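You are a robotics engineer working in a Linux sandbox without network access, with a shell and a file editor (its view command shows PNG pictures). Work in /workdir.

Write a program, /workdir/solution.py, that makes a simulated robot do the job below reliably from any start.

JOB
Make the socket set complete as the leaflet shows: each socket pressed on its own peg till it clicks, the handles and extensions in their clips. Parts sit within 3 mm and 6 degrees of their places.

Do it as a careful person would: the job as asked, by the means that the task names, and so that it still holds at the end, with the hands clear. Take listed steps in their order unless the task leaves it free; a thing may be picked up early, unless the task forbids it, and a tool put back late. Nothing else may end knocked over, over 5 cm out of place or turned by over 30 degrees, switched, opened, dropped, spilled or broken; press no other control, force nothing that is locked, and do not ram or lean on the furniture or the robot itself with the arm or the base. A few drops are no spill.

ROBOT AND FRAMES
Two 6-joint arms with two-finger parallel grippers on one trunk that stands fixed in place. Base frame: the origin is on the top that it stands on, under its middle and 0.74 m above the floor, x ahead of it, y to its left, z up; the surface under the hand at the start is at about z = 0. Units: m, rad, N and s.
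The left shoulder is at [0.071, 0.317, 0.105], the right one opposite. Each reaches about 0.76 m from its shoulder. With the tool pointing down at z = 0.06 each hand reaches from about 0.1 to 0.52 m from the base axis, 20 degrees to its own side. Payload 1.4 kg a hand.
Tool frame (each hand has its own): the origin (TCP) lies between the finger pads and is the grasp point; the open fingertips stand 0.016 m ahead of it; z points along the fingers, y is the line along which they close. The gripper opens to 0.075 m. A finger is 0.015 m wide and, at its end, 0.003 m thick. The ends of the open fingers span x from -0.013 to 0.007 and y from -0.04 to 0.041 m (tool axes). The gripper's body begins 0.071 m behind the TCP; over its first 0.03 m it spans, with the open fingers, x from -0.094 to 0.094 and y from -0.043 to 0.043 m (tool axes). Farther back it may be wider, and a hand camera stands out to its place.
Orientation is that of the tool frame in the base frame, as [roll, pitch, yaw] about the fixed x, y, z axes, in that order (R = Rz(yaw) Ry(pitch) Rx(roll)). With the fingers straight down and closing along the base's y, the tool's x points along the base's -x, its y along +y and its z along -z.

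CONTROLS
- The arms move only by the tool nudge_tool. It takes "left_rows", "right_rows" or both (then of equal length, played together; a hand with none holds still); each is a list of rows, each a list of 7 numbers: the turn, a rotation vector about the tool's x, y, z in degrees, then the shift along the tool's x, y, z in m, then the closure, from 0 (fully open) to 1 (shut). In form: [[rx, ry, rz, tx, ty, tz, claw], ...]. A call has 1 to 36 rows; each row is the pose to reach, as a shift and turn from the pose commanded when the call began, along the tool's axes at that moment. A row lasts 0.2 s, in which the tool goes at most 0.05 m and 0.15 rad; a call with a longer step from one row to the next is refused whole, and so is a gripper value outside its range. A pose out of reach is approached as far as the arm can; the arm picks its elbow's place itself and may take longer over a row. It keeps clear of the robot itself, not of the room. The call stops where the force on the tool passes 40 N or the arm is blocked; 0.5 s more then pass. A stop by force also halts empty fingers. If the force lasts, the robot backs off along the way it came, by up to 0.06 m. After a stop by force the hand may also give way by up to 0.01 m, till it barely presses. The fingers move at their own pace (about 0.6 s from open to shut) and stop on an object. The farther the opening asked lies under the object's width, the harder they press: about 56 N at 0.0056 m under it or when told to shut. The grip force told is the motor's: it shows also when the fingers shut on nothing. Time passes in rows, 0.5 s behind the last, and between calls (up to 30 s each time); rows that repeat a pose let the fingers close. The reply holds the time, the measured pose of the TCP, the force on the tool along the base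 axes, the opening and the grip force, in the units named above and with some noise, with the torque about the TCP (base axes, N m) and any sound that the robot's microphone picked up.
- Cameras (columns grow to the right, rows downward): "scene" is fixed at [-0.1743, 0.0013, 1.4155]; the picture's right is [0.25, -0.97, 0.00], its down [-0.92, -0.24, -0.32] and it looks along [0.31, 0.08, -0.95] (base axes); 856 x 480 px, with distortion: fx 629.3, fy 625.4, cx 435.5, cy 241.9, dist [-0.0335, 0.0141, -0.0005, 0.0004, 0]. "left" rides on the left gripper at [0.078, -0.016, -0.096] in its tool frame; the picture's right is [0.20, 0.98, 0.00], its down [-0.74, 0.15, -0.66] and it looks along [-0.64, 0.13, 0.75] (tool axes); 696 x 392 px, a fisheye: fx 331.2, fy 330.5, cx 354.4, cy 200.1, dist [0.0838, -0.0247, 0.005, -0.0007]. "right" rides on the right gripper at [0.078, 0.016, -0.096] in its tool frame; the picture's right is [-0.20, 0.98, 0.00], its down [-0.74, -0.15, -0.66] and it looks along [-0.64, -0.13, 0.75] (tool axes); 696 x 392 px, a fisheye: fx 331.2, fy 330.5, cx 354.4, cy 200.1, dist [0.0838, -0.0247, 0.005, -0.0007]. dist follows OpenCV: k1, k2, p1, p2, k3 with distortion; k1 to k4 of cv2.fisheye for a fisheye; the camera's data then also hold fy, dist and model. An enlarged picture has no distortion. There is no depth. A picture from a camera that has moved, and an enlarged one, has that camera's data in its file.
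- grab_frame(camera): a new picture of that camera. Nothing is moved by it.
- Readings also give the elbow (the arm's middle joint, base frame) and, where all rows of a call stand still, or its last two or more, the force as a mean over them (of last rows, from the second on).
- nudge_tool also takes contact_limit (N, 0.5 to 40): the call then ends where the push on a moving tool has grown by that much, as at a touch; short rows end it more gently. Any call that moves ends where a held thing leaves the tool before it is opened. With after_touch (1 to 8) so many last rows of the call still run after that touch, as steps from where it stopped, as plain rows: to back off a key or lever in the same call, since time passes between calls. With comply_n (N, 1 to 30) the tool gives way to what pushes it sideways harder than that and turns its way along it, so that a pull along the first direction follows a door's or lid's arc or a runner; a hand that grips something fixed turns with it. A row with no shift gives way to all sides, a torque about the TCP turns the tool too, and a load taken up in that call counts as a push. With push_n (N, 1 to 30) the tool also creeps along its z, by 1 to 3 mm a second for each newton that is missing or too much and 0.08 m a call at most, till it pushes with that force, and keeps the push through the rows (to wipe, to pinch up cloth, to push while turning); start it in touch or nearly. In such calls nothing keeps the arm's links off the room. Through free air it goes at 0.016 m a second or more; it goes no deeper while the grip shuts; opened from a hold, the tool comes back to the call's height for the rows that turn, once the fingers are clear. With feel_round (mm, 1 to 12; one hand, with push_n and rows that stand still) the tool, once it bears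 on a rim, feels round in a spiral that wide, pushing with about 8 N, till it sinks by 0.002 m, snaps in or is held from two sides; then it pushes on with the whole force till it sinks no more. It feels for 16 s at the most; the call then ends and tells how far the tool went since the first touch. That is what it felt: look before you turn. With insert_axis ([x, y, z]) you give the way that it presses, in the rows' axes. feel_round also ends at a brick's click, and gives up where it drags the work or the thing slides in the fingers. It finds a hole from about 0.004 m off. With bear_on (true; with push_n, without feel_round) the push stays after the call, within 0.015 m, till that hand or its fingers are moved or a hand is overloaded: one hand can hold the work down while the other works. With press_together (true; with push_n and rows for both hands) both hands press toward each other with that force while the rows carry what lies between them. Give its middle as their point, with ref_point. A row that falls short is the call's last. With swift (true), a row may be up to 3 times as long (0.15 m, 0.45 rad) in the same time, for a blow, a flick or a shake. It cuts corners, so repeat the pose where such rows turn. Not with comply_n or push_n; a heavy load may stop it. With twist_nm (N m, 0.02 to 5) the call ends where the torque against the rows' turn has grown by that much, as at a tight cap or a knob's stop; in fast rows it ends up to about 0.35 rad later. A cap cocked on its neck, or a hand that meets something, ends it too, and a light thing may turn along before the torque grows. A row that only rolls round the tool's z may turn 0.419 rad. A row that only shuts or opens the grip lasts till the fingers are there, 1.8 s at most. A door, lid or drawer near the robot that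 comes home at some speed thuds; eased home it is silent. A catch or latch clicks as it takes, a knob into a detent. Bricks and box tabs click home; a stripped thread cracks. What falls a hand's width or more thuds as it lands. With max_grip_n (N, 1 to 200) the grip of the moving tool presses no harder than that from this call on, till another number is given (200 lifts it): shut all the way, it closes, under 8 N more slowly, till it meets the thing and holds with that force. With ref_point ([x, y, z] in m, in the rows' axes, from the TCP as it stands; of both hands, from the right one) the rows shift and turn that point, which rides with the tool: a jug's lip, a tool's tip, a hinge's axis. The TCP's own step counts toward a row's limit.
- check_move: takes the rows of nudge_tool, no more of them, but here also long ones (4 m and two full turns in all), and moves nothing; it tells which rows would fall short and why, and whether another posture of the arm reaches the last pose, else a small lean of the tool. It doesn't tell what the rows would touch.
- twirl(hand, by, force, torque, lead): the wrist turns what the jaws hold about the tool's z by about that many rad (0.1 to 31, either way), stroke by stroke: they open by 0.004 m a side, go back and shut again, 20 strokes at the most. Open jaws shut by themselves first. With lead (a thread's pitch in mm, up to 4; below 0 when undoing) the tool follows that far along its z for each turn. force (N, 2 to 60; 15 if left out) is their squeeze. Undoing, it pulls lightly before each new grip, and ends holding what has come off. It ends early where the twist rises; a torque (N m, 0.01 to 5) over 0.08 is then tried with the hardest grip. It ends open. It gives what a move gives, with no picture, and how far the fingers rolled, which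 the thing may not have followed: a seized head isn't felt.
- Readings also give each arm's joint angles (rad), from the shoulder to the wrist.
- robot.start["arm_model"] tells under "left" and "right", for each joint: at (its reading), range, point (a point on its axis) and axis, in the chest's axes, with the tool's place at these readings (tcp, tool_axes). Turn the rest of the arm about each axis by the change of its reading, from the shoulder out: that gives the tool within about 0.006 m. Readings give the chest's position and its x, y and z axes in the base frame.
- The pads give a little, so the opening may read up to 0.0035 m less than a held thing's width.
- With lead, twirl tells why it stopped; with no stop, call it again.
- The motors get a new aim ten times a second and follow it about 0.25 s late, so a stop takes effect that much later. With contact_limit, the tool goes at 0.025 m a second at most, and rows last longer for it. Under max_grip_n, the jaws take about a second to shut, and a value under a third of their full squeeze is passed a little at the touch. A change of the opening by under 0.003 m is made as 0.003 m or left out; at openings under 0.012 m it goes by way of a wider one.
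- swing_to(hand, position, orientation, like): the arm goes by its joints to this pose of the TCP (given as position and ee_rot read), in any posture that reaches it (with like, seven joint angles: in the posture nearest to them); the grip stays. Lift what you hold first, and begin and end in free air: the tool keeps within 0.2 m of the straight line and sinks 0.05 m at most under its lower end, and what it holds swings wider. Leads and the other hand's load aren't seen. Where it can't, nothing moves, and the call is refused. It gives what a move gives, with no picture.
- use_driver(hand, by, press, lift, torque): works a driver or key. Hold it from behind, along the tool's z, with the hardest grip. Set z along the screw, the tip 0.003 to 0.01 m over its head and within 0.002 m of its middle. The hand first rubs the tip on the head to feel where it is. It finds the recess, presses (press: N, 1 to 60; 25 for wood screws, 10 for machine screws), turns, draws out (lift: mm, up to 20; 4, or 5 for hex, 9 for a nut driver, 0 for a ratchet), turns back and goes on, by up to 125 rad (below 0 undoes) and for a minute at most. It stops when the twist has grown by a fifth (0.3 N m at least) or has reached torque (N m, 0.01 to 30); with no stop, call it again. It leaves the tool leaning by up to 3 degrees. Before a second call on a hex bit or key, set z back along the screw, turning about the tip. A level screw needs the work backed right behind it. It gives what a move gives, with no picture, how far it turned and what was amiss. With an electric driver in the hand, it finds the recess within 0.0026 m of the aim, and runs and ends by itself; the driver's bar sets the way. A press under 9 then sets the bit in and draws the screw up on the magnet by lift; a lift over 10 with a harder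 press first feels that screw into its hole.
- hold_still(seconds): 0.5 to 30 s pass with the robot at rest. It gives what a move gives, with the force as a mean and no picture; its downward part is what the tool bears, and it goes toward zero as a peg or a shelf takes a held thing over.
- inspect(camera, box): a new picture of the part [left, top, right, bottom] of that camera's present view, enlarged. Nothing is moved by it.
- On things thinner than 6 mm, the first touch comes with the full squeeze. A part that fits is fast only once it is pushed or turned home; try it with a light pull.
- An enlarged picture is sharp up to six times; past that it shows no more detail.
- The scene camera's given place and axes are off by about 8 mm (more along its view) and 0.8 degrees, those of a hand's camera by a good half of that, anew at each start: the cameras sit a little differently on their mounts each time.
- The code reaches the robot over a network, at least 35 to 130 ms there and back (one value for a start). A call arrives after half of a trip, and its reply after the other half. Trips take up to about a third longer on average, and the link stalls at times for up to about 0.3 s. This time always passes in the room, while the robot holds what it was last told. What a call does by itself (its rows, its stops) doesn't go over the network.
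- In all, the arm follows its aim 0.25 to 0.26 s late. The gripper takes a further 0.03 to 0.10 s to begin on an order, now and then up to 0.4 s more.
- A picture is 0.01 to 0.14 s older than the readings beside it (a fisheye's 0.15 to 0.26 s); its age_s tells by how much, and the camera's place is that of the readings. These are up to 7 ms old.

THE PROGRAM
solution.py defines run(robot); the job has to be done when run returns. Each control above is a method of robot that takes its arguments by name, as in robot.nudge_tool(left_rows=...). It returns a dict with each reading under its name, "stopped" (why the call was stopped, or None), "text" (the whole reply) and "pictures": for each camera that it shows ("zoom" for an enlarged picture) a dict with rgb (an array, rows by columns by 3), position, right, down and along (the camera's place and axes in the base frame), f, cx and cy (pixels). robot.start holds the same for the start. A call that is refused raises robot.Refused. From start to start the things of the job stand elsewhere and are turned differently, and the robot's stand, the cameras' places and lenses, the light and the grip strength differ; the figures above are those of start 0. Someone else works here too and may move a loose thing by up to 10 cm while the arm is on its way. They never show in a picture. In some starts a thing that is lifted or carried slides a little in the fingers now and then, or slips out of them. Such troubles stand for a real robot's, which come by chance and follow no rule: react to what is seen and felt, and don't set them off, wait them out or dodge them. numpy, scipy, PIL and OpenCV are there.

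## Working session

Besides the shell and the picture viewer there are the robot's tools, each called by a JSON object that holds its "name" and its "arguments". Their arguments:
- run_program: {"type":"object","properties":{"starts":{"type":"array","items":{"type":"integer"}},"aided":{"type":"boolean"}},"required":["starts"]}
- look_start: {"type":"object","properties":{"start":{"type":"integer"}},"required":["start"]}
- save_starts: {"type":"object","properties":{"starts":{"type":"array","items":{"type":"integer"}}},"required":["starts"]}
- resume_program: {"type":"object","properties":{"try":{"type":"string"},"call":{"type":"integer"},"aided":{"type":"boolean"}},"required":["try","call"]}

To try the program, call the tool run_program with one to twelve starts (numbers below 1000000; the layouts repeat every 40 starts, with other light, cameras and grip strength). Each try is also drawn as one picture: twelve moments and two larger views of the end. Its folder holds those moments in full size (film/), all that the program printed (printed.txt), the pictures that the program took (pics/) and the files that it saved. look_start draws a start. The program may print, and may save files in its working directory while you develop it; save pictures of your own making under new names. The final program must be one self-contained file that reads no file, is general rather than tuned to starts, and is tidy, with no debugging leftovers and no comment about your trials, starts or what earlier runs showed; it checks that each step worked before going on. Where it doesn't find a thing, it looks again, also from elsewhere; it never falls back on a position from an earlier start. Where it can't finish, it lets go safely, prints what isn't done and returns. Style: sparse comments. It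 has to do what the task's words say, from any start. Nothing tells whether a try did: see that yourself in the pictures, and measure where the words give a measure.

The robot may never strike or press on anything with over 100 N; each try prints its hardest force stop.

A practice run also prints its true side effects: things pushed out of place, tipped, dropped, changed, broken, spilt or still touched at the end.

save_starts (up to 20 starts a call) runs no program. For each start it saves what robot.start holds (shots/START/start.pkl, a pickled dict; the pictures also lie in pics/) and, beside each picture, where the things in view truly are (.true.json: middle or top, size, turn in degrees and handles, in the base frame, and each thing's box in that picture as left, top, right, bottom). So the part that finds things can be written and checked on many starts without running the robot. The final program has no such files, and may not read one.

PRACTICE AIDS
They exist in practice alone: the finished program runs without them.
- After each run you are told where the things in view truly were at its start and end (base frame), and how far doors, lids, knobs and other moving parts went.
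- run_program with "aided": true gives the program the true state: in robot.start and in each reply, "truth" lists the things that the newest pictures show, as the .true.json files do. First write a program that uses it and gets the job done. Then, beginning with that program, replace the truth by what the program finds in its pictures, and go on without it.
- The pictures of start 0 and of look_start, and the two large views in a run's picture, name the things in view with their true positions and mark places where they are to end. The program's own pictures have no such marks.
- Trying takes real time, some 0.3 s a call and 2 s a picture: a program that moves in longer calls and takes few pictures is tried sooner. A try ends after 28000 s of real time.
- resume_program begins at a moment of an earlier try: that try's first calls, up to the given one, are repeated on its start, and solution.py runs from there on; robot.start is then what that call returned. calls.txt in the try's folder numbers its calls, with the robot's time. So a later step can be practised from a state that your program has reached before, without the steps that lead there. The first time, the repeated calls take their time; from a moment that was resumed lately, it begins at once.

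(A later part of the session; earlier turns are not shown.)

```bash
cd /workdir && cat tmp/plan.out | tail -40 && ls src dev && wc -l src/* && cat mk.sh fin.sh ev.sh && ps aux | grep python | head
```

```text
[0, 1, 3, 4, 5, 6, 7, 9, 10, 12, 13, 15, 17, 18, 21, 27, 33, 36]
0 +3 47s; 1 +2 40s; 3 long e:r1 +1 25s; 4 +1 33s; 5 +1 46s; dev:
base.py
cam.py
data.py
dbg.py
drops.py
exp1.py
exp2.py
exp3.py
exp4.py
exp5.py
exp6.py
exp7.py
kin.py
lint.py
logs.py
mock.py
run_survey.py
smoke.py
track.py
x1.py
x2.py
x3.py
x4.py
x5.py
x6.py

src:
a_geom.py
b_model.py
c_vision.py
d_parts.py
e_arm.py
f_world.py
f_zstray.py
g_plan.py
h_look.py
i_job.py
   113 src/a_geom.py
   138 src/b_model.py
   238 src/c_vision.py
   207 src/d_parts.py
   228 src/e_arm.py
   281 src/f_world.py
   140 src/f_zstray.py
   194 src/g_plan.py
   240 src/h_look.py
   317 src/i_job.py
  2096 total
#!/bin/bash
cd /workdir; cat src/*.py "$@" > solution.py; python dev/lint.py
#!/bin/bash
# the final file: src without the debugging calls
cd /workdir; python - <<'P'
import re,glob
s=''.join(open(f).read() for f in sorted(glob.glob('src/*.py')))
s=re.sub(r'(?m)^ *(note|compare|state|checkpoint)\(.*\n','',s)
s=s.replace('except Trouble as trouble:','except Trouble:')
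open('solution.py','w').write(s.rstrip('\n')+'\n')
P
python dev/lint.py
#!/bin/bash
# ev.sh RUNPREFIX : the unusual events of each run
for d in /workdir/runs/$1*; do echo "== $(basename $d)"; python - $d <<'PY'
import sys,re
last='';out=[];n=0;leg=''
for l in open(sys.argv[1]+'/notes.txt'):
    l=re.sub(' +',' ',l.strip());c,_,t=l.partition(' ');s=None
    if t.startswith('LEG'):
        leg=t[4:];n=0
        if 'rest' in t and 'socket' in t: s=t
    elif t.startswith('down'):
        n+=1
        if n>1: s=f'retry{n} '+leg.split(' socket')[0]
    elif t.startswith(('TROUBLE','TOUR','NO WAY')): s=t.replace('TROUBLE ','T ').replace('the ','').replace('is no longer where it was','gone').replace('something slipped out of','slip')[:70]
    elif t.startswith('TEXT') and re.sub(r'TEXT \w+ ','',t)!='heard: snap': s=re.sub(r'TEXT \w+ ','',t)[:70]
    elif t.startswith('identify'):
        v=re.findall(r'[\d.]+',t)
        if int(c)>140 or not v or float(v[0])<5.5 or (len(v)>1 and float(v[1])>.75*float(v[0])): s='id '+t[9:].replace(' socket','')
    elif t.startswith('check'):
        v=[float(x) for x in t.split()[1:]]
        if v[0]<.45 or abs(v[1])>2.2: s=t
    if s: out.append(c+' '+s)
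print('; '.join(out)[:int(sys.argv[2]) if len(sys.argv)>2 else 1900])
PY
done
agent    30351  0.0  0.0   4320  2612 ?        S    09:57   0:00 grep python
```

```bash
cd /workdir && cat src/i_job.py
```

```text
# ---------------------------------------------------------------- the job

def aligned(actual, wanted, along):
    """The smallest motion that brings a part's axis, and the point so far along it, to where they are wanted."""
    swing = np.cross(actual[:3, 2], wanted[:3, 2])
    return shift(at(wanted, Z * along)) @ turn(swing) @ shift(-at(actual, Z * along))


class Job(Lookout):
    def spot(self, arm, part):
        """Corrects the part's pose from a close view."""
        view = arm.look()
        if part.stray:
            by_holder = self.sight_holder(arm, view)
            account_for(view, *scenery(self.world, part))
            pose = refine(self.world, part, part.pose[None], [view], self.rng, np.geomspace(2 * MM, 0.5 * MM, 5), free=[1, 1, 0, 0, 0, 1])
            total, seen = evidence(part, pose[None], [view])
            there = total[0] > 0.03 * seen[0]
            note('spot', part.name, total[0] / (seen[0] + 1e-9), seen[0] / part.length / part.radius, (pose - part.pose)[:3, 3] / MM)
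            pose = part.pose if by_holder else pose
        else:
            self.mark_others(part, [view])
            score, pose = polish(part, part.pose, [view], strict=False)
            there, ends = score > 0.3, 0
            if isinstance(part, Tool):
                ends, slid = slide_along(part, pose, view)
                pose = slid if ends > 0.25 else pose
            note('spot', part.name, score, ends, (pose - part.pose)[:3, 3] / MM)
        if not there:
            part.lose()
            raise Trouble(f'the {part.name} is no longer where it was')
        part.pose = pose

    def pick(self, part, leg):
        arm, grip = leg.arm, inv(part.pose) @ leg.source
        opening = leg.grasp.width + (TAKING_SPARE if leg.merit > TIGHT else LEAVING_SPARE)
        self.travel(arm, arm.joints_for(hovering(arm, leg.source)), opening)
        self.spot(arm, part)
        compare(self, part, part.pose)
        arm.settle(hovering(arm, part.pose @ grip, 10 * MM), Z * TIP, 2 * MM, 3)
        arm.line(part.pose @ grip, learn=False)
        arm.set_opening(0)
        width = arm.reading('gripper_width')
        hold = inv(arm.pose) @ part.pose
        note('  width', arm.hand, (width - leg.grasp.width) / MM, (inv(leg.grasp.hold) @ hold)[:3, 3] / MM, twist(leg.grasp.hold)[3:] / DEG)
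        along = at(inv(hold), Z * TIP)[2]
        fitting = [leg.grasp.width] + [2 * part.radius_at(part.length - along)] * part.stray
        if min(abs(width + 1.2 * MM - size) for size in fitting) > 4 * MM:
            arm.set_opening(opening)
            part.lose()
            raise Trouble(f'missed the {part.name}')
        centred = hold.copy()
        centred[1, 2:] = 0, 0
        arm.held, arm.width = part, width
        arm.hold = aligned(hold, centred, along) @ hold
        gripping, arm.sounds = arm.pose, ''
        arm.line(hovering(arm, gripping))
        sockets = [other for other in self.world.parts if other.seated and isinstance(other, Socket)]
        if sockets and 'pop' in arm.sounds:
            part.lose()
            arm.held = min(sockets, key=lambda other: norm(other.middle - gripping[:3, 3]))
            arm.hold, arm.held.seated = inv(gripping) @ arm.held.pose, False
            raise Trouble(f'the {arm.held.name} came off its peg')

    def measure_hold(self, arm):
        """Fits the held socket to an enlarged picture."""
        part = arm.held
        pixels = arm.lens.image_of(apply(inv(arm.mount) @ arm.hold, part_surface(part)))
        view = arm.look(np.r_[np.maximum(pixels.min(0) - 15, 0), np.minimum(pixels.max(0) + 15, arm.lens.size)])
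        fits = []
        for slide in (0, -6 * MM, 6 * MM, -12 * MM):
            start = view.tool @ arm.hold @ shift(Z * slide)
            fits.append(fit_part(part, view, start, view.tool @ shift(Z * 0.008), [3 * MM, 1.5 * MM, 2 * MM, 0.01, 0.012, 0.01]))
            if fits[-1].share > 0.6:
                break
        fit = max(fits, key=lambda fit: fit.share)
        hold = inv(view.tool) @ fit.pose
        note('  hold', len(fits), fit.inliers, fit.share, twist(hold @ inv(arm.hold))[3:] / DEG, (hold - arm.hold)[:3, 3] / MM)
        if fit.share < 0.36:
            raise Trouble(f'the {part.name} has shifted in the fingers')
        arm.hold = hold

    def line_up(self, arm):
        """Brings the held part over its mount; gives the tool's pose with the part at home."""
        part = arm.held
        arm.line(raised(aligned(arm.pose @ arm.hold, self.world.home(part), part.datum) @ arm.pose, part.clearance + 5 * MM))
        view = arm.look()
        self.follow_holder(arm, view)
        compare(self, arm.held, view.tool @ arm.hold)
        return aligned(view.tool @ arm.hold, self.world.home(part), part.datum) @ arm.pose

    def lower(self, arm, goal):
        datum = at(arm.hold, Z * arm.held.datum)
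        arm.settle(raised(goal, arm.held.clearance), datum, 1.2 * MM, 6)
        arm.sounds = ''
        arm.line(goal, step=0.004, learn=False)
        note('  down', (at(arm.pose, datum) - at(goal, datum)) / MM, arm.reading('ft_force'), (arm.pose @ arm.hold)[2, 2] / DEG)

    def press(self, arm, goal):
        """Pushes the held socket down ever harder until it clicks, unless it stands on top of its peg."""
        foot, relaxed = arm.hold[:3, 3], arm.aim
        for force in (14, 18, 22):
            if arm.clicked:
                break
            arm.push(foot, -Z * force)
            miss = at(arm.pose, foot) - at(goal, foot)
            note('  push', force, miss / MM, arm.reading('ft_force'))
            if miss[2] > 6.5 * MM or norm(miss[:2]) > 5 * MM:
                break
        if arm.aim_known:
            arm.send([relaxed] * 2)

    def release(self, arm, spare):
        arm.set_opening(arm.reading('gripper_width') + spare + 1.5 * MM)
        arm.held = None
        arm.line(hovering(arm, arm.pose))

    def seat_socket(self, arm):
        """The picture leaves a held socket's distance a little open, so a miss is followed by nearer and farther guesses."""
        part = arm.held
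        for farther in np.array([-1, -3, 0.5, -2, 2, -4.5]) * MM:
            self.measure_hold(arm)
            seen = arm.hold
            sight = seen[:3, 3] - arm.mount[:3, 3]
            arm.hold = shift(sight * farther / norm(np.cross(sight, seen[:3, 2]))) @ seen
            goal = self.line_up(arm)
            self.lower(arm, goal)
            self.press(arm, goal)
            if arm.clicked:
                part.pose, part.seated = self.world.home(part), True
                self.release(arm, LEAVING_SPARE)
                return
            arm.line(raised(goal, 30 * MM))
            arm.hold = seen
        raise Trouble(f'the {part.name} does not click home')

    def seat_tool(self, arm):
        """Dips the tool's thick end between the end stops, draws it back against its stop and beds the whole in the clips."""
        part = arm.held
        goal, home = self.line_up(arm), self.world.home(part)
        axis = home[:3, 2]
        dipped = home @ shift(-X * 1.5 * MM) @ about(Y, 12 * MM / part.length) @ inv(home) @ goal
        self.lower(arm, shift(axis * 3.5 * MM) @ dipped)
        state(self, arm, 'dip')
        arm.line(shift(-axis * 9 * MM) @ dipped, step=0.004, learn=False)
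        state(self, arm, 'draw')
        stop = at(inv(goal @ arm.hold) @ arm.pose, arm.hold[:3, 3])[2]
        arm.line(shift(axis * (stop - 2 * MM) - Z * 2 * MM) @ goal, step=0.004, learn=False)
        state(self, arm, 'lay')
        arm.push(at(arm.hold, Z * part.datum), -12 * Z - axis)
        state(self, arm, 'push')
        arm.relax()
        part.pose = home
        self.release(arm, LEAVING_SPARE)
        self.check_tool(part)

    def square_up(self, ratchet):
        """Pinches the drive square of the ratchet in its clips, which turns it fully upright."""
        grasps = [Grasp(inv(crosswise(ratchet.drive[2], flip, tilt, 0, -13 * MM - 5 * MM * tilt)), ratchet.drive_width + 10 * MM, 8 * tilt)
                  for flip, tilt in grid([0, np.pi], np.array([0, 15, 28]) * DEG)]
        choices = options(self.world, ratchet, ratchet.pose, grasps)
        leg = best_leg(ratchet, grasps, choices, choices)
        if leg.merit < TIGHT:
            return
        arm, opening = leg.arm, leg.grasp.width + TAKING_SPARE
        self.travel(arm, arm.joints_for(hovering(arm, leg.source)), opening)
        self.follow_holder(arm, arm.look())
        compare(self, ratchet, ratchet.pose)
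        goal = ratchet.pose @ inv(leg.grasp.hold)
        arm.settle(raised(goal, 14 * MM), Z * TIP, 1.2 * MM)
        arm.line(goal, step=0.004, learn=False)
        arm.set_opening(0)
        width = arm.reading('gripper_width')
        note('  square', arm.hand, leg.merit, width / MM, twist(inv(goal) @ arm.pose) / np.repeat([MM, DEG], 3))
        arm.relax()
        self.release(arm, TAKING_SPARE)
        if abs(width + 1.2 * MM - ratchet.drive_width) > 3 * MM:
            ratchet.lose()

    def side_view(self, part):
        """A view of the tool's clips from the side, by the arm that has the better one."""
        home = self.world.home(part)
        axis = apply(home, np.outer(np.linspace(-0.01, part.length + 0.01, 7), Z))
        choices = []
        for arm in self.arms:
            joints, quality = self.view_choices(arm, axis, 5000)
            sight = unit(at(arm.pose_for(joints), arm.mount[:3, 3]) - at(home, Z * np.mean(part.sections[1][:2])))
            merit = quality.min(1) + quality.mean(1) - abs(sight @ home[:3, 2]) - 2 * abs(sight[:, 2] - 0.75)
            choices.append((merit.max() + 0.15 * arm.aim_known, arm, joints[merit.argmax()]))
        _, arm, joints = max(choices, key=lambda item: item[0])
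        self.travel(arm, joints, 5 * MM)
        view = arm.look()
        self.follow_holder(arm, view)
        return view

    def check_tool(self, part):
        """Looks whether a tool lies level between its end stops; if it seems not to, further views have a vote."""
        votes = 0
        for _ in range(3):
            view, home = self.side_view(part), self.world.home(part)
            score = agreement(part, home @ shift(np.outer([-2, 0, 2], Z * MM)), [view], strict=False).max()
            slope = shaft_slope(part, home, view)
            note('  check', score, slope / DEG)
            compare(self, part, part.pose)
            votes += 1 if score > 0.33 and -1.4 * DEG < slope < 2 * DEG else -1
            if votes not in (-1, 0):
                break
        part.seated = votes > 0
        if not part.seated:
            part.lose()

    def set_down(self, arm, rest):
        part = arm.held
        goal = aligned(arm.pose @ arm.hold, rest, part.length / 2) @ arm.pose
        arm.settle(raised(goal, 8 * MM), Z * TIP, 3 * MM, 2)
        arm.line(raised(goal, -2.5 * MM), learn=False)
        part.pose = shift(rest[:3, 3] * [1, 1, 0]) if rest[2, 2] > 0.7 else rest
        self.release(arm, TAKING_SPARE)
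        if part.stray:
            part.lose()

    def carry(self, leg):
        part, arm = leg.part, leg.arm
        self.pick(part, leg)
        self.travel(arm, arm.joints_for(hovering(arm, leg.target)))
        if leg.rest is not None:
            self.set_down(arm, leg.rest)
        elif isinstance(part, Socket):
            self.seat_socket(arm)
        else:
            self.seat_tool(arm)

    def put_back(self, arm):
        """Sets the held part down on the table, in whichever way its grasp allows."""
        part, grasp = arm.held, Grasp(arm.hold, arm.width, 0.0)
        hanging = downward(0 * Z, 0, 0) @ arm.hold
        for stance in part.stances + [raised(hanging, max(TIP, -apply(hanging, part_surface(part))[:, 2].min()))]:
            places = resting_places(self.world, part, stance, self.rng, 40)
            choices = [approaches(self.world, arm, part, place, [grasp]) for place in places]
            usable = [(merits[0] + 4 * self.rng.random(), place, tools[0]) for place, (merits, tools) in zip(places, choices) if merits[0] > TIGHT]
            if usable:
                _, place, tool = max(usable, key=lambda item: item[0])
                self.travel(arm, arm.joints_for(hovering(arm, tool)))
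                part.stray = True
                return self.set_down(arm, place)
        raise Trouble(f'no place to set the {part.name} down')

    def recover(self):
        """Gets the hands clear and empty after a setback."""
        for arm in self.arms:
            self.get_clear(arm)
            for _ in range(3):
                if arm.held:
                    with suppress(Trouble):
                        self.put_back(arm)
                    self.get_clear(arm)

    def put_home(self, part):
        setbacks = 0
        for attempt in range(12):
            if part.seated or setbacks > 5:
                break
            try:
                if part.pose is None and not self.find(part):
                    break
                leg = plan_leg(self.world, part, self.rng, whim=min(setbacks, 4), good_enough=max(6 - 2 * attempt, -3))
                if leg.part is None:
                    note('NO WAY', part.name, part.middle / MM)
                    break
                note('LEG', leg.part.name, leg.arm.hand, leg.merit, 'home' if leg.rest is None else 'rest')
                self.carry(leg)
            except Trouble as trouble:
                setbacks += 1
                note('TROUBLE', str(trouble))
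                self.recover()
        checkpoint(self, part.name)

    def complete(self):
        for _ in range(3):
            for part in self.world.parts:
                self.put_home(part)
            for part in self.world.parts:
                if isinstance(part, Ratchet) and part.seated:
                    self.square_up(part)
                if isinstance(part, Tool) and part.seated:
                    self.check_tool(part)
            if all(part.seated for part in self.world.parts):
                break

    def withdraw(self):
        self.recover()
        for arm in self.arms:
            self.travel(arm, arm.parking)

    def persist(self, step):
        """Whether a step of the job succeeds within a few tries."""
        for attempt in range(4):
            try:
                if attempt and self.world.holder is not None:
                    self.recover()
                step()
                return True
            except Exception as trouble:
                note('PERSIST', traceback.format_exc()[-600:])
                print(f'Setback: {trouble}.')
        return False


def run(robot):
    job = Job(robot)
    if job.persist(job.survey):
        checkpoint(job, 'survey')
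        job.persist(job.complete)
    if job.world.holder is not None and not job.persist(job.withdraw):
        print('Not done: the hands are not back at rest.')
    missing = [part.name for part in job.world.parts if not part.seated]
    print(f'Not done: {", ".join(missing)}.' if missing else 'The set is complete.')
```

```bash
cd /workdir && cat src/a_geom.py src/b_model.py src/e_arm.py
```

```text
"""Completes the socket set with both arms, guided by the hand cameras.

Poses are 4x4 matrices. Each arm is calibrated against the printed holder, so that both work in the holder's world.
"""
from contextlib import suppress
from dataclasses import dataclass
from functools import cache

import cv2
import numpy as np
from scipy.optimize import least_squares
from scipy.spatial.transform import Rotation

MM = 1e-3
DEG = np.pi / 180
X, Y, Z = np.eye(3)
inv = np.linalg.inv
norm = np.linalg.norm


class Trouble(Exception):
    """A step did not work; the part in hand, if any, is still to be dealt with."""


# ---------------------------------------------------------------- poses and kinematics

def shift(p):
    p = np.asarray(p, float)
    T = np.zeros(p.shape[:-1] + (4, 4)) + np.eye(4)
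    T[..., :3, 3] = p
    return T


def turn(v):
    v = np.asarray(v, float)
    T = shift(0 * v)
    T[..., :3, :3] = Rotation.from_rotvec(v.reshape(-1, 3)).as_matrix().reshape(v.shape + (3,))
    return T


def about(axis, angle):
    return turn(np.multiply.outer(angle, axis))


def untwist(v):
    return shift(v[..., :3]) @ turn(v[..., 3:])


def twist(T):
    v = Rotation.from_matrix(T[..., :3, :3].reshape(-1, 3, 3)).as_rotvec()
    return np.concatenate([T[..., :3, 3], v.reshape(T.shape[:-2] + (3,))], -1)


def apply(T, points):
    return np.asarray(points, float) @ T[..., :3, :3].swapaxes(-1, -2) + T[..., None, :3, 3]


def at(T, point):
    return (T[..., :3, :3] @ np.asarray(point, float)[..., None])[..., 0] + T[..., :3, 3]


def unit(v):
    return v / (norm(v, axis=-1, keepdims=True) + 1e-12)


def grid(*axes):
    return np.stack(np.meshgrid(*axes, indexing='ij'), -1).reshape(-1, len(axes))


def downward(p, yaw, tilt):
    """Tool pose at p with the fingers down, tilted towards the heading yaw."""
    return shift(p) @ about(Z, yaw) @ about(Y, np.pi - tilt)


LINKS = np.array([[0, 0, 0], [0.02, 0, 0], [0, 0, 0.264], [-0.06, 0, 0.245], [0, 0, 0.074], [0, 0, 0]])
AXES = (Z, Y, Y, Y, X, Z)
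WRIST_TO_TCP = np.array([0.044, 0, 0.1663])
LOWEST = np.array([-2.583, -1.536, 0.44, -1.536, -1.536, -2.059])
HIGHEST = np.array([2.583, 2.059, 3.054, 1.536, 1.536, 2.059])


def joint_frames(q):
    frames = [np.eye(4)]
    for j in range(6):
        frames.append(frames[-1] @ shift(LINKS[j]) @ about(AXES[j], q[..., j]))
    return frames[1:] + [frames[-1] @ shift(WRIST_TO_TCP)]


def forward(q):
    return joint_frames(q)[-1]


def inverse(T):
    """Joint angles for tool poses in the arm's own frame; beyond their range where out of reach."""
    wrist = at(T, -WRIST_TO_TCP)
    q1 = np.arctan2(wrist[..., 1], wrist[..., 0])
    M = about(Z, -q1) @ T
    pitch = np.arctan2(M[..., 0, 2], M[..., 2, 2]) % (2 * np.pi)
    x = norm(wrist[..., :2], axis=-1) - LINKS[1, 0] - LINKS[4, 2] * np.sin(pitch)
    z = wrist[..., 2] - LINKS[4, 2] * np.cos(pitch)
    upper, fore = norm(LINKS[2:4], axis=1)
    cosine = (x * x + z * z - upper ** 2 - fore ** 2) / (2 * upper * fore)
    bend = np.arccos(np.clip(cosine, -1, 1))
    q2 = np.arctan2(x, z) - np.arctan2(fore * np.sin(bend), upper + fore * np.cos(bend))
    q3 = bend + np.arctan2(-LINKS[3, 0], LINKS[3, 2])
    q5 = -np.arcsin(np.clip(M[..., 1, 2], -1, 1))
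    return np.stack([q1, q2, q3, pitch - q2 - q3, q5, np.arctan2(M[..., 1, 0], M[..., 1, 1])], -1)


def joint_room(q):
    return np.minimum(q - LOWEST, HIGHEST - q).min(-1)


# ---------------------------------------------------------------- the set

COLOURS = dict(red=(190, 45, 40), orange=(215, 120, 40), yellow=(210, 180, 60), green=(55, 140, 70),
               teal=(55, 160, 155), blue=(45, 90, 175), purple=(115, 70, 155), pink=(205, 130, 155),
               brown=(115, 72, 45), white=(205, 208, 205), black=(28, 28, 28), grey=(115, 122, 128),
               plate=(62, 65, 66), steel=(165, 172, 178), rim=(35, 65, 115), table=(135, 95, 85))
# How the parts' surfaces look, from deep shade to full light.
SHADES = dict(red=[(42, 2, 1), (115, 8, 3), (205, 55, 45)], orange=[(72, 32, 1), (160, 72, 3), (220, 120, 40)],
              yellow=[(62, 46, 1), (155, 120, 4), (210, 180, 65)], green=[(8, 42, 17), (20, 100, 40), (55, 145, 70)],
              teal=[(10, 42, 42), (24, 100, 100), (55, 165, 160)], blue=[(4, 20, 48), (10, 48, 112), (45, 92, 180)],
              purple=[(32, 15, 36), (68, 34, 78), (115, 70, 155)], pink=[(88, 45, 58), (160, 86, 112), (210, 135, 160)],
              brown=[(30, 13, 3), (72, 33, 9), (100, 55, 22)], white=[(96, 91, 88), (150, 146, 142), (225, 225, 222)],
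              grey=[(42, 42, 44), (70, 71, 75), (108, 113, 118)], black=[(2, 2, 2), (19, 13, 12), (40, 39, 39)],
              plate=[(28, 29, 30), (42, 43, 44), (50, 52, 53)], rim=[(12, 25, 55), (45, 80, 140)], table=[(60, 34, 27), (125, 75, 63), (165, 120, 110)],
              bar=[(120, 122, 125), (175, 178, 180)], clip=[(35, 36, 38), (80, 83, 87)], drive=[(18, 18, 18), (70, 70, 70)],
              steel=[(92, 94, 98), (150, 155, 160), (255, 255, 255)],
              metal=[(14, 15, 16), (60, 65, 70), (140, 145, 150), (255, 255, 255)],
              red_grip=[(55, 3, 2), (150, 15, 10), (205, 60, 52), (180, 72, 64), (135, 42, 37), (105, 22, 21)],
              yellow_grip=[(80, 60, 2), (165, 130, 5), (218, 182, 65), (200, 175, 110), (150, 122, 48)])
HOLDER_HALF = np.array([185, 112]) * MM
PLATE = 12 * MM
RIM_TOP, RIM_WIDTH = 16 * MM, 3.7 * MM
PEG_RADIUS = 6 * MM
PEG_TOP = 25 * MM
TALLEST = 80 * MM
LEAFLET_SIZE = np.array([0.42, 0.297])
LEAFLET_LEAN = 60 * DEG
LYING = about(Y, np.pi / 2) @ about(Z, np.pi)


@dataclass(eq=False)
class Part:
    """A solid of revolution about its own z axis, as (from, to, radius, colour) sections."""
    name: str
    sections: list
    home: np.ndarray
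    pose: np.ndarray = None
    seated: bool = False
    stray: bool = False  # not resting on the table in its ordinary way
    roll: float = 0.0  # about its axis, which only matters for the ratchet
    last_seen: np.ndarray = None

    @property
    def length(self):
        return self.sections[-1][1]

    @property
    def radius(self):
        return max(section[2] for section in self.sections)

    @property
    def weights(self):
        return np.array([(z1 - z0) * np.pi * r * r * (1.5e4 if 'grip' in str(colour) else 5e4) for z0, z1, r, colour in self.sections])

    @property
    def weight(self):
        return self.weights.sum()

    @property
    def balance(self):
        return np.average([(z0 + z1) / 2 for z0, z1, *_ in self.sections], weights=self.weights)

    def radius_at(self, z):
        return next(r for _, z1, r, _ in self.sections if min(z, self.length) <= z1)

    @property
    def middle(self):
        return at(self.pose, Z * self.length / 2)

    @property
    def toppled(self):
        return self.pose[2, 2] < 0.7 if isinstance(self, Socket) else self.roll != 0

    def lose(self):
        self.last_seen, self.pose, self.seated, self.roll = self.middle, None, False, 0.0


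class Socket(Part):
    def __init__(self, colour, size, u, v, deep=False):
        height = 66 if deep else 42 if size >= 24 else 38
        top = 0.665 * size + 1
        foot = min(max(top, 11), 15)
        body = 'black' if deep else 'steel'
        sections = [(0, 20, foot, body), (20, height - 14, top, body),
                    (height - 14, height - 2.8, top + 0.12, colour), (height - 2.8, height, top, body)]
        super().__init__(f'{"deep " if deep else ""}{colour} socket', [(a * MM, b * MM, r * MM, c) for a, b, r, c in sections],
                         shift([u * MM, v * MM, PLATE]))
        self.colour, self.deep, self.top_radius = colour, deep, top * MM
        self.key = self.sections[2]
        self.stances = [np.eye(4), shift(Z * self.radius) @ LYING, shift(Z * self.length) @ about(X, np.pi)]
        self.rest, self.on_its_side, self.upside_down = self.stances
        self.datum, self.clearance = 0.0, 17 * MM
        self.mounts = [(self.home[:3, 3], np.array([PEG_RADIUS, PEG_TOP - PLATE]))]


class Tool(Part):
    """Borders are where its leading colour ends, as (direction, corners of the profile)."""

    def __init__(self, name, sections, home, pitch, clips, grips, borders):
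        super().__init__(name, [(a * MM, b * MM, r * MM, c) for a, b, r, c in sections], shift(np.r_[home, 30.5] * MM) @ LYING)
        self.clips, self.grips = np.array(clips) * MM, np.array(grips) * MM
        self.borders = [(way, np.array(corners) * MM) for way, corners in borders]
        self.datum, self.clearance = self.clips.mean(), 14 * MM
        self.key = self.sections[self.sections[0][3] == 'steel']
        self.rest = shift(Z * self.sections[0][2]) @ about(Y, pitch * DEG) @ LYING
        self.stances = [self.rest]
        self.mounts = [(at(self.home, Z * z) - Z * 7.5 * MM, np.array([4 * MM, self.radius_at(z) + 4.7 * MM, 12 * MM])) for z in self.clips]
        self.mounts += [(at(self.home, Z * z) - Z * 10.5 * MM, np.array([1.5, 8, 8]) * MM) for z in (-3.3 * MM, self.length + 3.3 * MM)]

    def sloped(self, slopes):
        """Motions that raise one end of the tool while it still bears on the other end's clip."""
        pivots = shift(np.outer(np.where(slopes > 0, *self.clips), Z))
        return pivots @ about(Y, slopes) @ inv(pivots)


class Ratchet(Tool):
    """Its drive square stands up from the head."""
    drive, drive_width = np.array([17, 0, 212]) * MM, 12.7 * MM


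def make_parts():
    """All parts in the leaflet's order, with their homes in the holder's frame."""
    back_row = zip(('red', 'orange', 'yellow', 'green', 'teal', 'blue', 'purple', 'pink'),
                   (32, 30, 27, 24, 22, 19, 17, 15), (-150.6, -96.75, -46.15, 0.45, 43.7, 83.7, 120.3, 154.4))
    front_row = zip(('brown', 'white', 'black', 'grey', 'red', 'yellow', 'green', 'blue'),
                    (14, 13, 12, 10, 21, 19, 17, 13), (np.arange(8) - 3.5) * 43.33)
    return ([Socket(colour, size, u, 78) for colour, size, u in back_row]
            + [Socket(colour, size, u, 14, deep=u > 0) for colour, size, u in front_row]
            + [Tool('short extension', [(0, 20, 11, 'steel'), (20, 76, 8, 'steel'), (76, 90, 6.4, 'steel')],
                    (78.9, -38), 3.0, (27.5, 61), (42, 44, 46), [(-1, [(0, 10.5)]), (1, [(90, 6.4)])]),
               Ratchet('ratchet handle', [(0, 98, 12.7, 'red_grip'), (98, 194, 7.5, 'steel'), (194, 230, 18, None)],
                       (-170.3, -38), 0.7, (30, 170), (122,), [(1, [(93, 11.8), (98.3, 8)])]),
               Tool('spinner handle', [(0, 80, 13, 'yellow_grip'), (80, 146, 8, 'steel'), (146, 160, 6.4, 'steel')],
                    (7.8, -84), 0.0, (25, 124.5), (62,), [(1, [(77, 13), (84, 8)])]),
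               Tool('long extension', [(0, 20, 11, 'steel'), (20, 146, 8, 'steel'), (146, 160, 6.4, 'steel')],
                    (-168.2, -84), 1.7, (35, 125), (54, 64, 94, 106), [(-1, [(0, 10.5)]), (1, [(160, 6.4)])])])


# ---------------------------------------------------------------- an arm

FULL_OPENING = 75 * MM


class Arm:
    """Moves one arm in true poses, making up for its friction and for the errors of its readings."""
    FRICTION = np.array([9, 15, 16, 12, 12, 13]) * 1e-3
    STIFFNESS = np.array([80, 80, 80, 10, 10, 10])
    PLAY = np.array([3.2, 1.4, 1.1, 2.6, 3.6, 6.2]) * 1e-3
    # Spread of the errors: twist of the base, joint offsets, twist of the camera's mount.
    SPREAD = np.array([25, 25, 8, 20, 20, 25, 5, 20, 20, 70, 30, 60, 2, 2, 7, 6, 6, 6]) * 1e-3
    REPEATABILITY = np.array([0.5, 0.5, 0.5, 2.7, 2.7, 2.7]) * 1e-3

    def __init__(self, robot, hand):
        self.robot, self.hand, self.reply = robot, hand, robot.start
        self.side = 1 if hand == 'left' else -1
        model = robot.start['arm_model'][hand]
        self.read_base = shift(np.add([*model['point'][0][:2], model['point'][1][2]], robot.start['chest position']))
        self.read_mount = inv(self.read_pose()) @ camera_pose(robot.start['pictures'][hand])
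        self.lens = View(robot.start['pictures'][hand])
        self.gain = np.ones(3, np.float32)
        self.errors = np.zeros(len(self.SPREAD))
        self.sightings = []
        self.refused = []
        self.aim, self.aim_known = self.joints, False
        self.edges = np.array([-self.FRICTION, self.FRICTION])
        self.opening = FULL_OPENING
        self.held = None
        self.hold = None
        self.width = 0.0
        self.sounds = ''

    def reading(self, name):
        return self.reply[f'{self.hand}_{name}']

    def read_pose(self):
        T = shift(self.reading('position'))
        T[:3, :3] = Rotation.from_euler('xyz', self.reading('ee_rot')).as_matrix()
        return T

    @property
    def joints(self):
        return inverse(inv(self.read_base) @ self.read_pose())

    @property
    def base(self):
        return self.read_base @ untwist(self.errors[:6])

    @property
    def mount(self):
        return self.read_mount @ untwist(self.errors[12:])

    @property
    def pose(self):
        return self.pose_for(self.with_play(self.joints))

    @property
    def parking(self):
        return inverse(downward([0.16, 0, 0.05], 0, 0.06)) - self.errors[6:12]

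    @property
    def clicked(self):
        return 'snap' in self.sounds or 'click' in self.sounds

    def with_play(self, q):
        return q + self.PLAY * np.tanh((q - self.aim) / 0.003)

    def pose_for(self, q):
        return self.base @ forward(q + self.errors[6:12])

    def joints_for(self, T):
        return inverse(inv(self.base) @ T) - self.errors[6:12]

    def reaches(self, T, room=0.05):
        q = self.joints_for(T)
        return np.minimum(joint_room(q), joint_room(q + self.errors[6:12])) > room

    # -- seeing

    def look(self, box=None):
        if box is None:
            view = View(self.robot.grab_frame(camera=self.hand)['pictures'][self.hand])
        else:
            view = View(self.robot.inspect(camera=self.hand, box=[int(b) for b in box])['pictures']['zoom'])
        view.joints = self.with_play(inverse(inv(self.read_base) @ view.read_pose @ inv(self.read_mount)))
        view.arm, view.opening = self, self.reading('gripper_width')
        return self.place_view(view)

    def place_view(self, view):
        view.tool = self.pose_for(view.joints)
        view.pose = view.tool @ self.mount
        view.gain = self.gain
        view.codes = view.backdrop = np.where(hand_cover(view), np.int32(-1), colour_codes(view.smooth(0.6)))
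        return view

    def calibrate(self, q, camera, information):
        """Adds a measured camera pose and fits the arm's errors to all of them."""
        covariance = inv(information + np.eye(6)) + np.diag(self.REPEATABILITY ** 2)
        self.sightings.append((q, camera, np.linalg.cholesky(inv(covariance)).T))
        joints, cameras, weights = map(np.array, zip(*self.sightings))

        def misses(e):
            tools = self.read_base @ untwist(e[:6]) @ forward(joints + e[6:12])
            miss = twist(inv(tools) @ cameras @ inv(self.read_mount @ untwist(e[12:])))
            return np.r_[(weights @ miss[..., None]).ravel(), e / self.SPREAD]

        self.errors = least_squares(misses, self.errors, loss='huber', f_scale=2.5, x_scale=self.SPREAD).x

    # -- moving

    def command(self, control, **arguments):
        try:
            self.reply = getattr(self.robot, control)(**arguments)
        except self.robot.Refused as refusal:
            raise Trouble(f'the {self.hand} arm refused a move: {refusal}') from None
        self.sounds += ''.join(line for line in self.reply['text'].splitlines() if 'heard' in line)
        if self.held and self.reading('gripper_width') < self.width - 4 * MM or 'left the tool' in (self.reply['stopped'] or ''):
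            self.aim, self.aim_known = self.joints, False
            part, self.held = self.held, None
            if part:
                part.pose = self.pose @ self.hold
                part.lose()
            raise Trouble(f'something slipped out of the {self.hand} hand')

    def resync(self, rise=0.0):
        """Commands an absolute pose, for when the commanded pose is not known."""
        T = shift(Z * rise) @ self.read_pose()
        self.command('swing_to', hand=self.hand, position=T[:3, 3].tolist(), like=self.reading('joint angles'),
                     orientation=Rotation.from_matrix(T[:3, :3]).as_euler('xyz').tolist())
        self.aim, self.aim_known = inverse(inv(self.read_base) @ T), not self.reply['stopped']

    def send(self, aims, opening=None):
        """Plays joint aims as rows, split so that no row and no call is too long."""
        self.opening = self.opening if opening is None else opening
        rows = [self.aim]
        for aim in np.clip(aims, LOWEST + 0.002, HIGHEST - 0.002):
            step = twist(inv(forward(rows[-1])) @ forward(aim))
            count = int(max(norm(step[:3]) / 0.04, norm(step[3:]) / 0.125)) + 1
            rows.extend(np.linspace(rows[-1], aim, count + 1)[1:])
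        for first in range(1, len(rows), 36):
            chunk = np.array(rows[first:first + 36])
            moves = twist(inv(forward(self.aim)) @ forward(chunk))
            table = np.c_[moves[:, 3:] / DEG, moves[:, :3], np.full(len(chunk), 1 - self.opening / FULL_OPENING)]
            self.command('nudge_tool', **{f'{self.hand}_rows': table.tolist()})
            self.aim = chunk[-1]
            guarded = "robot's body" in self.reply['text']
            if guarded:
                self.refused.append(chunk[abs(chunk - self.joints).max(1).argmin()])
            if guarded or self.reply['stopped'] or abs(self.joints - self.aim).max() > 0.25:
                self.aim, self.aim_known = self.joints, False
                raise Trouble(f'the {self.hand} arm stopped: {self.reply["stopped"] or "short of its aim"}')

    def yielding(self, q, point, force):
        """How far the joints give way to a force on a point of the tool."""
        frames = joint_frames(q)
        point = at(frames[-1], point)
        torques = [(frame[..., :3, :3] @ axis * np.cross(point - frame[..., :3, 3], force)).sum(-1) for frame, axis in zip(frames, AXES)]
        return np.stack(torques, -1) / self.STIFFNESS

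    def sag(self, q):
        if self.held is None:
            return np.zeros(6)
        return self.yielding(q, at(self.hold, Z * self.held.balance), -Z * self.held.weight)

    def follow(self, path, opening=None, learn=True):
        """Leads each joint by its friction and its load, so that the arm itself passes through the path."""
        aims, rest, lead = [], self.with_play(self.joints), np.zeros(6)
        ahead = self.aim - rest + self.sag(rest)
        for q in path:
            moving = abs(q - rest) > 0.002
            lead = np.where(moving, np.sign(q - rest), lead)
            rest = np.where(moving, q, rest)
            ahead = np.where(lead, np.where(lead > 0, self.edges[1], self.edges[0]) + lead * self.PLAY, ahead)
            aims.append(rest + ahead - self.sag(q))
        self.send(aims + aims[-1:], opening)
        if learn:
            lag = np.clip(rest + lead * self.PLAY - self.joints, -0.02, 0.02)
            self.edges += 0.5 * lag * np.array([lead < 0, lead > 0])

    def line(self, goal, step=0.015, learn=True):
        """Moves the tool along a straight line."""
        start = self.pose
        move = twist(inv(start) @ goal)
        count = int(max(norm(move[:3]) / step, norm(move[3:]) / 0.08)) + 1
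        parts = np.r_[np.arange(1, count), count - 0.3, count] / count
        path = self.joints_for(start @ untwist(np.outer(parts, move)))
        if joint_room(path[-1]) < 0:
            raise Trouble(f'a pose is out of reach for the {self.hand} arm')
        self.follow(path, learn=learn)

    def settle(self, goal, point, tolerance, tries=5):
        """Repeats the move until a point of the tool is near enough to where the goal has it."""
        for _ in range(tries):
            self.line(goal)
            miss = at(self.pose, point) - at(goal, point)
            note('     in', miss / MM)
            if norm(miss * [1, 1, 0.6]) < tolerance:
                break

    def swing(self, waypoints, opening=None):
        """Moves joint by joint through the waypoints."""
        path = [self.joints]
        for q in waypoints:
            span = max(abs(q - path[-1]).max() / 0.08, norm((forward(q) - forward(path[-1]))[:3, 3]) / 0.03)
            count = int(span) + 1
            path.extend(path[-1] + np.outer(np.r_[np.arange(1, count), count - 0.3, count] / count, q - path[-1]))
        self.follow(path[1:], opening)

    def push(self, point, force):
        """Presses on with a point of the tool from where it stands, by aiming past it."""
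        q = self.joints_for(shift(unit(force) * 3 * MM) @ self.pose)
        way = q - self.with_play(self.joints)
        lead = np.where(way > 0, self.edges[1], self.edges[0]) * (abs(way) > 0.002)
        try:
            self.send([q + lead - self.sag(q) + self.yielding(q, point, force)] * 2)
        except Trouble:
            if self.held is None or not self.clicked:
                raise

    def relax(self):
        """Stops pressing on whatever the tool touches, so that the hand stays still when it opens."""
        self.send([self.joints + self.edges.mean(0)] * 2)

    def set_opening(self, opening):
        self.send([self.aim] * 3, opening)
```

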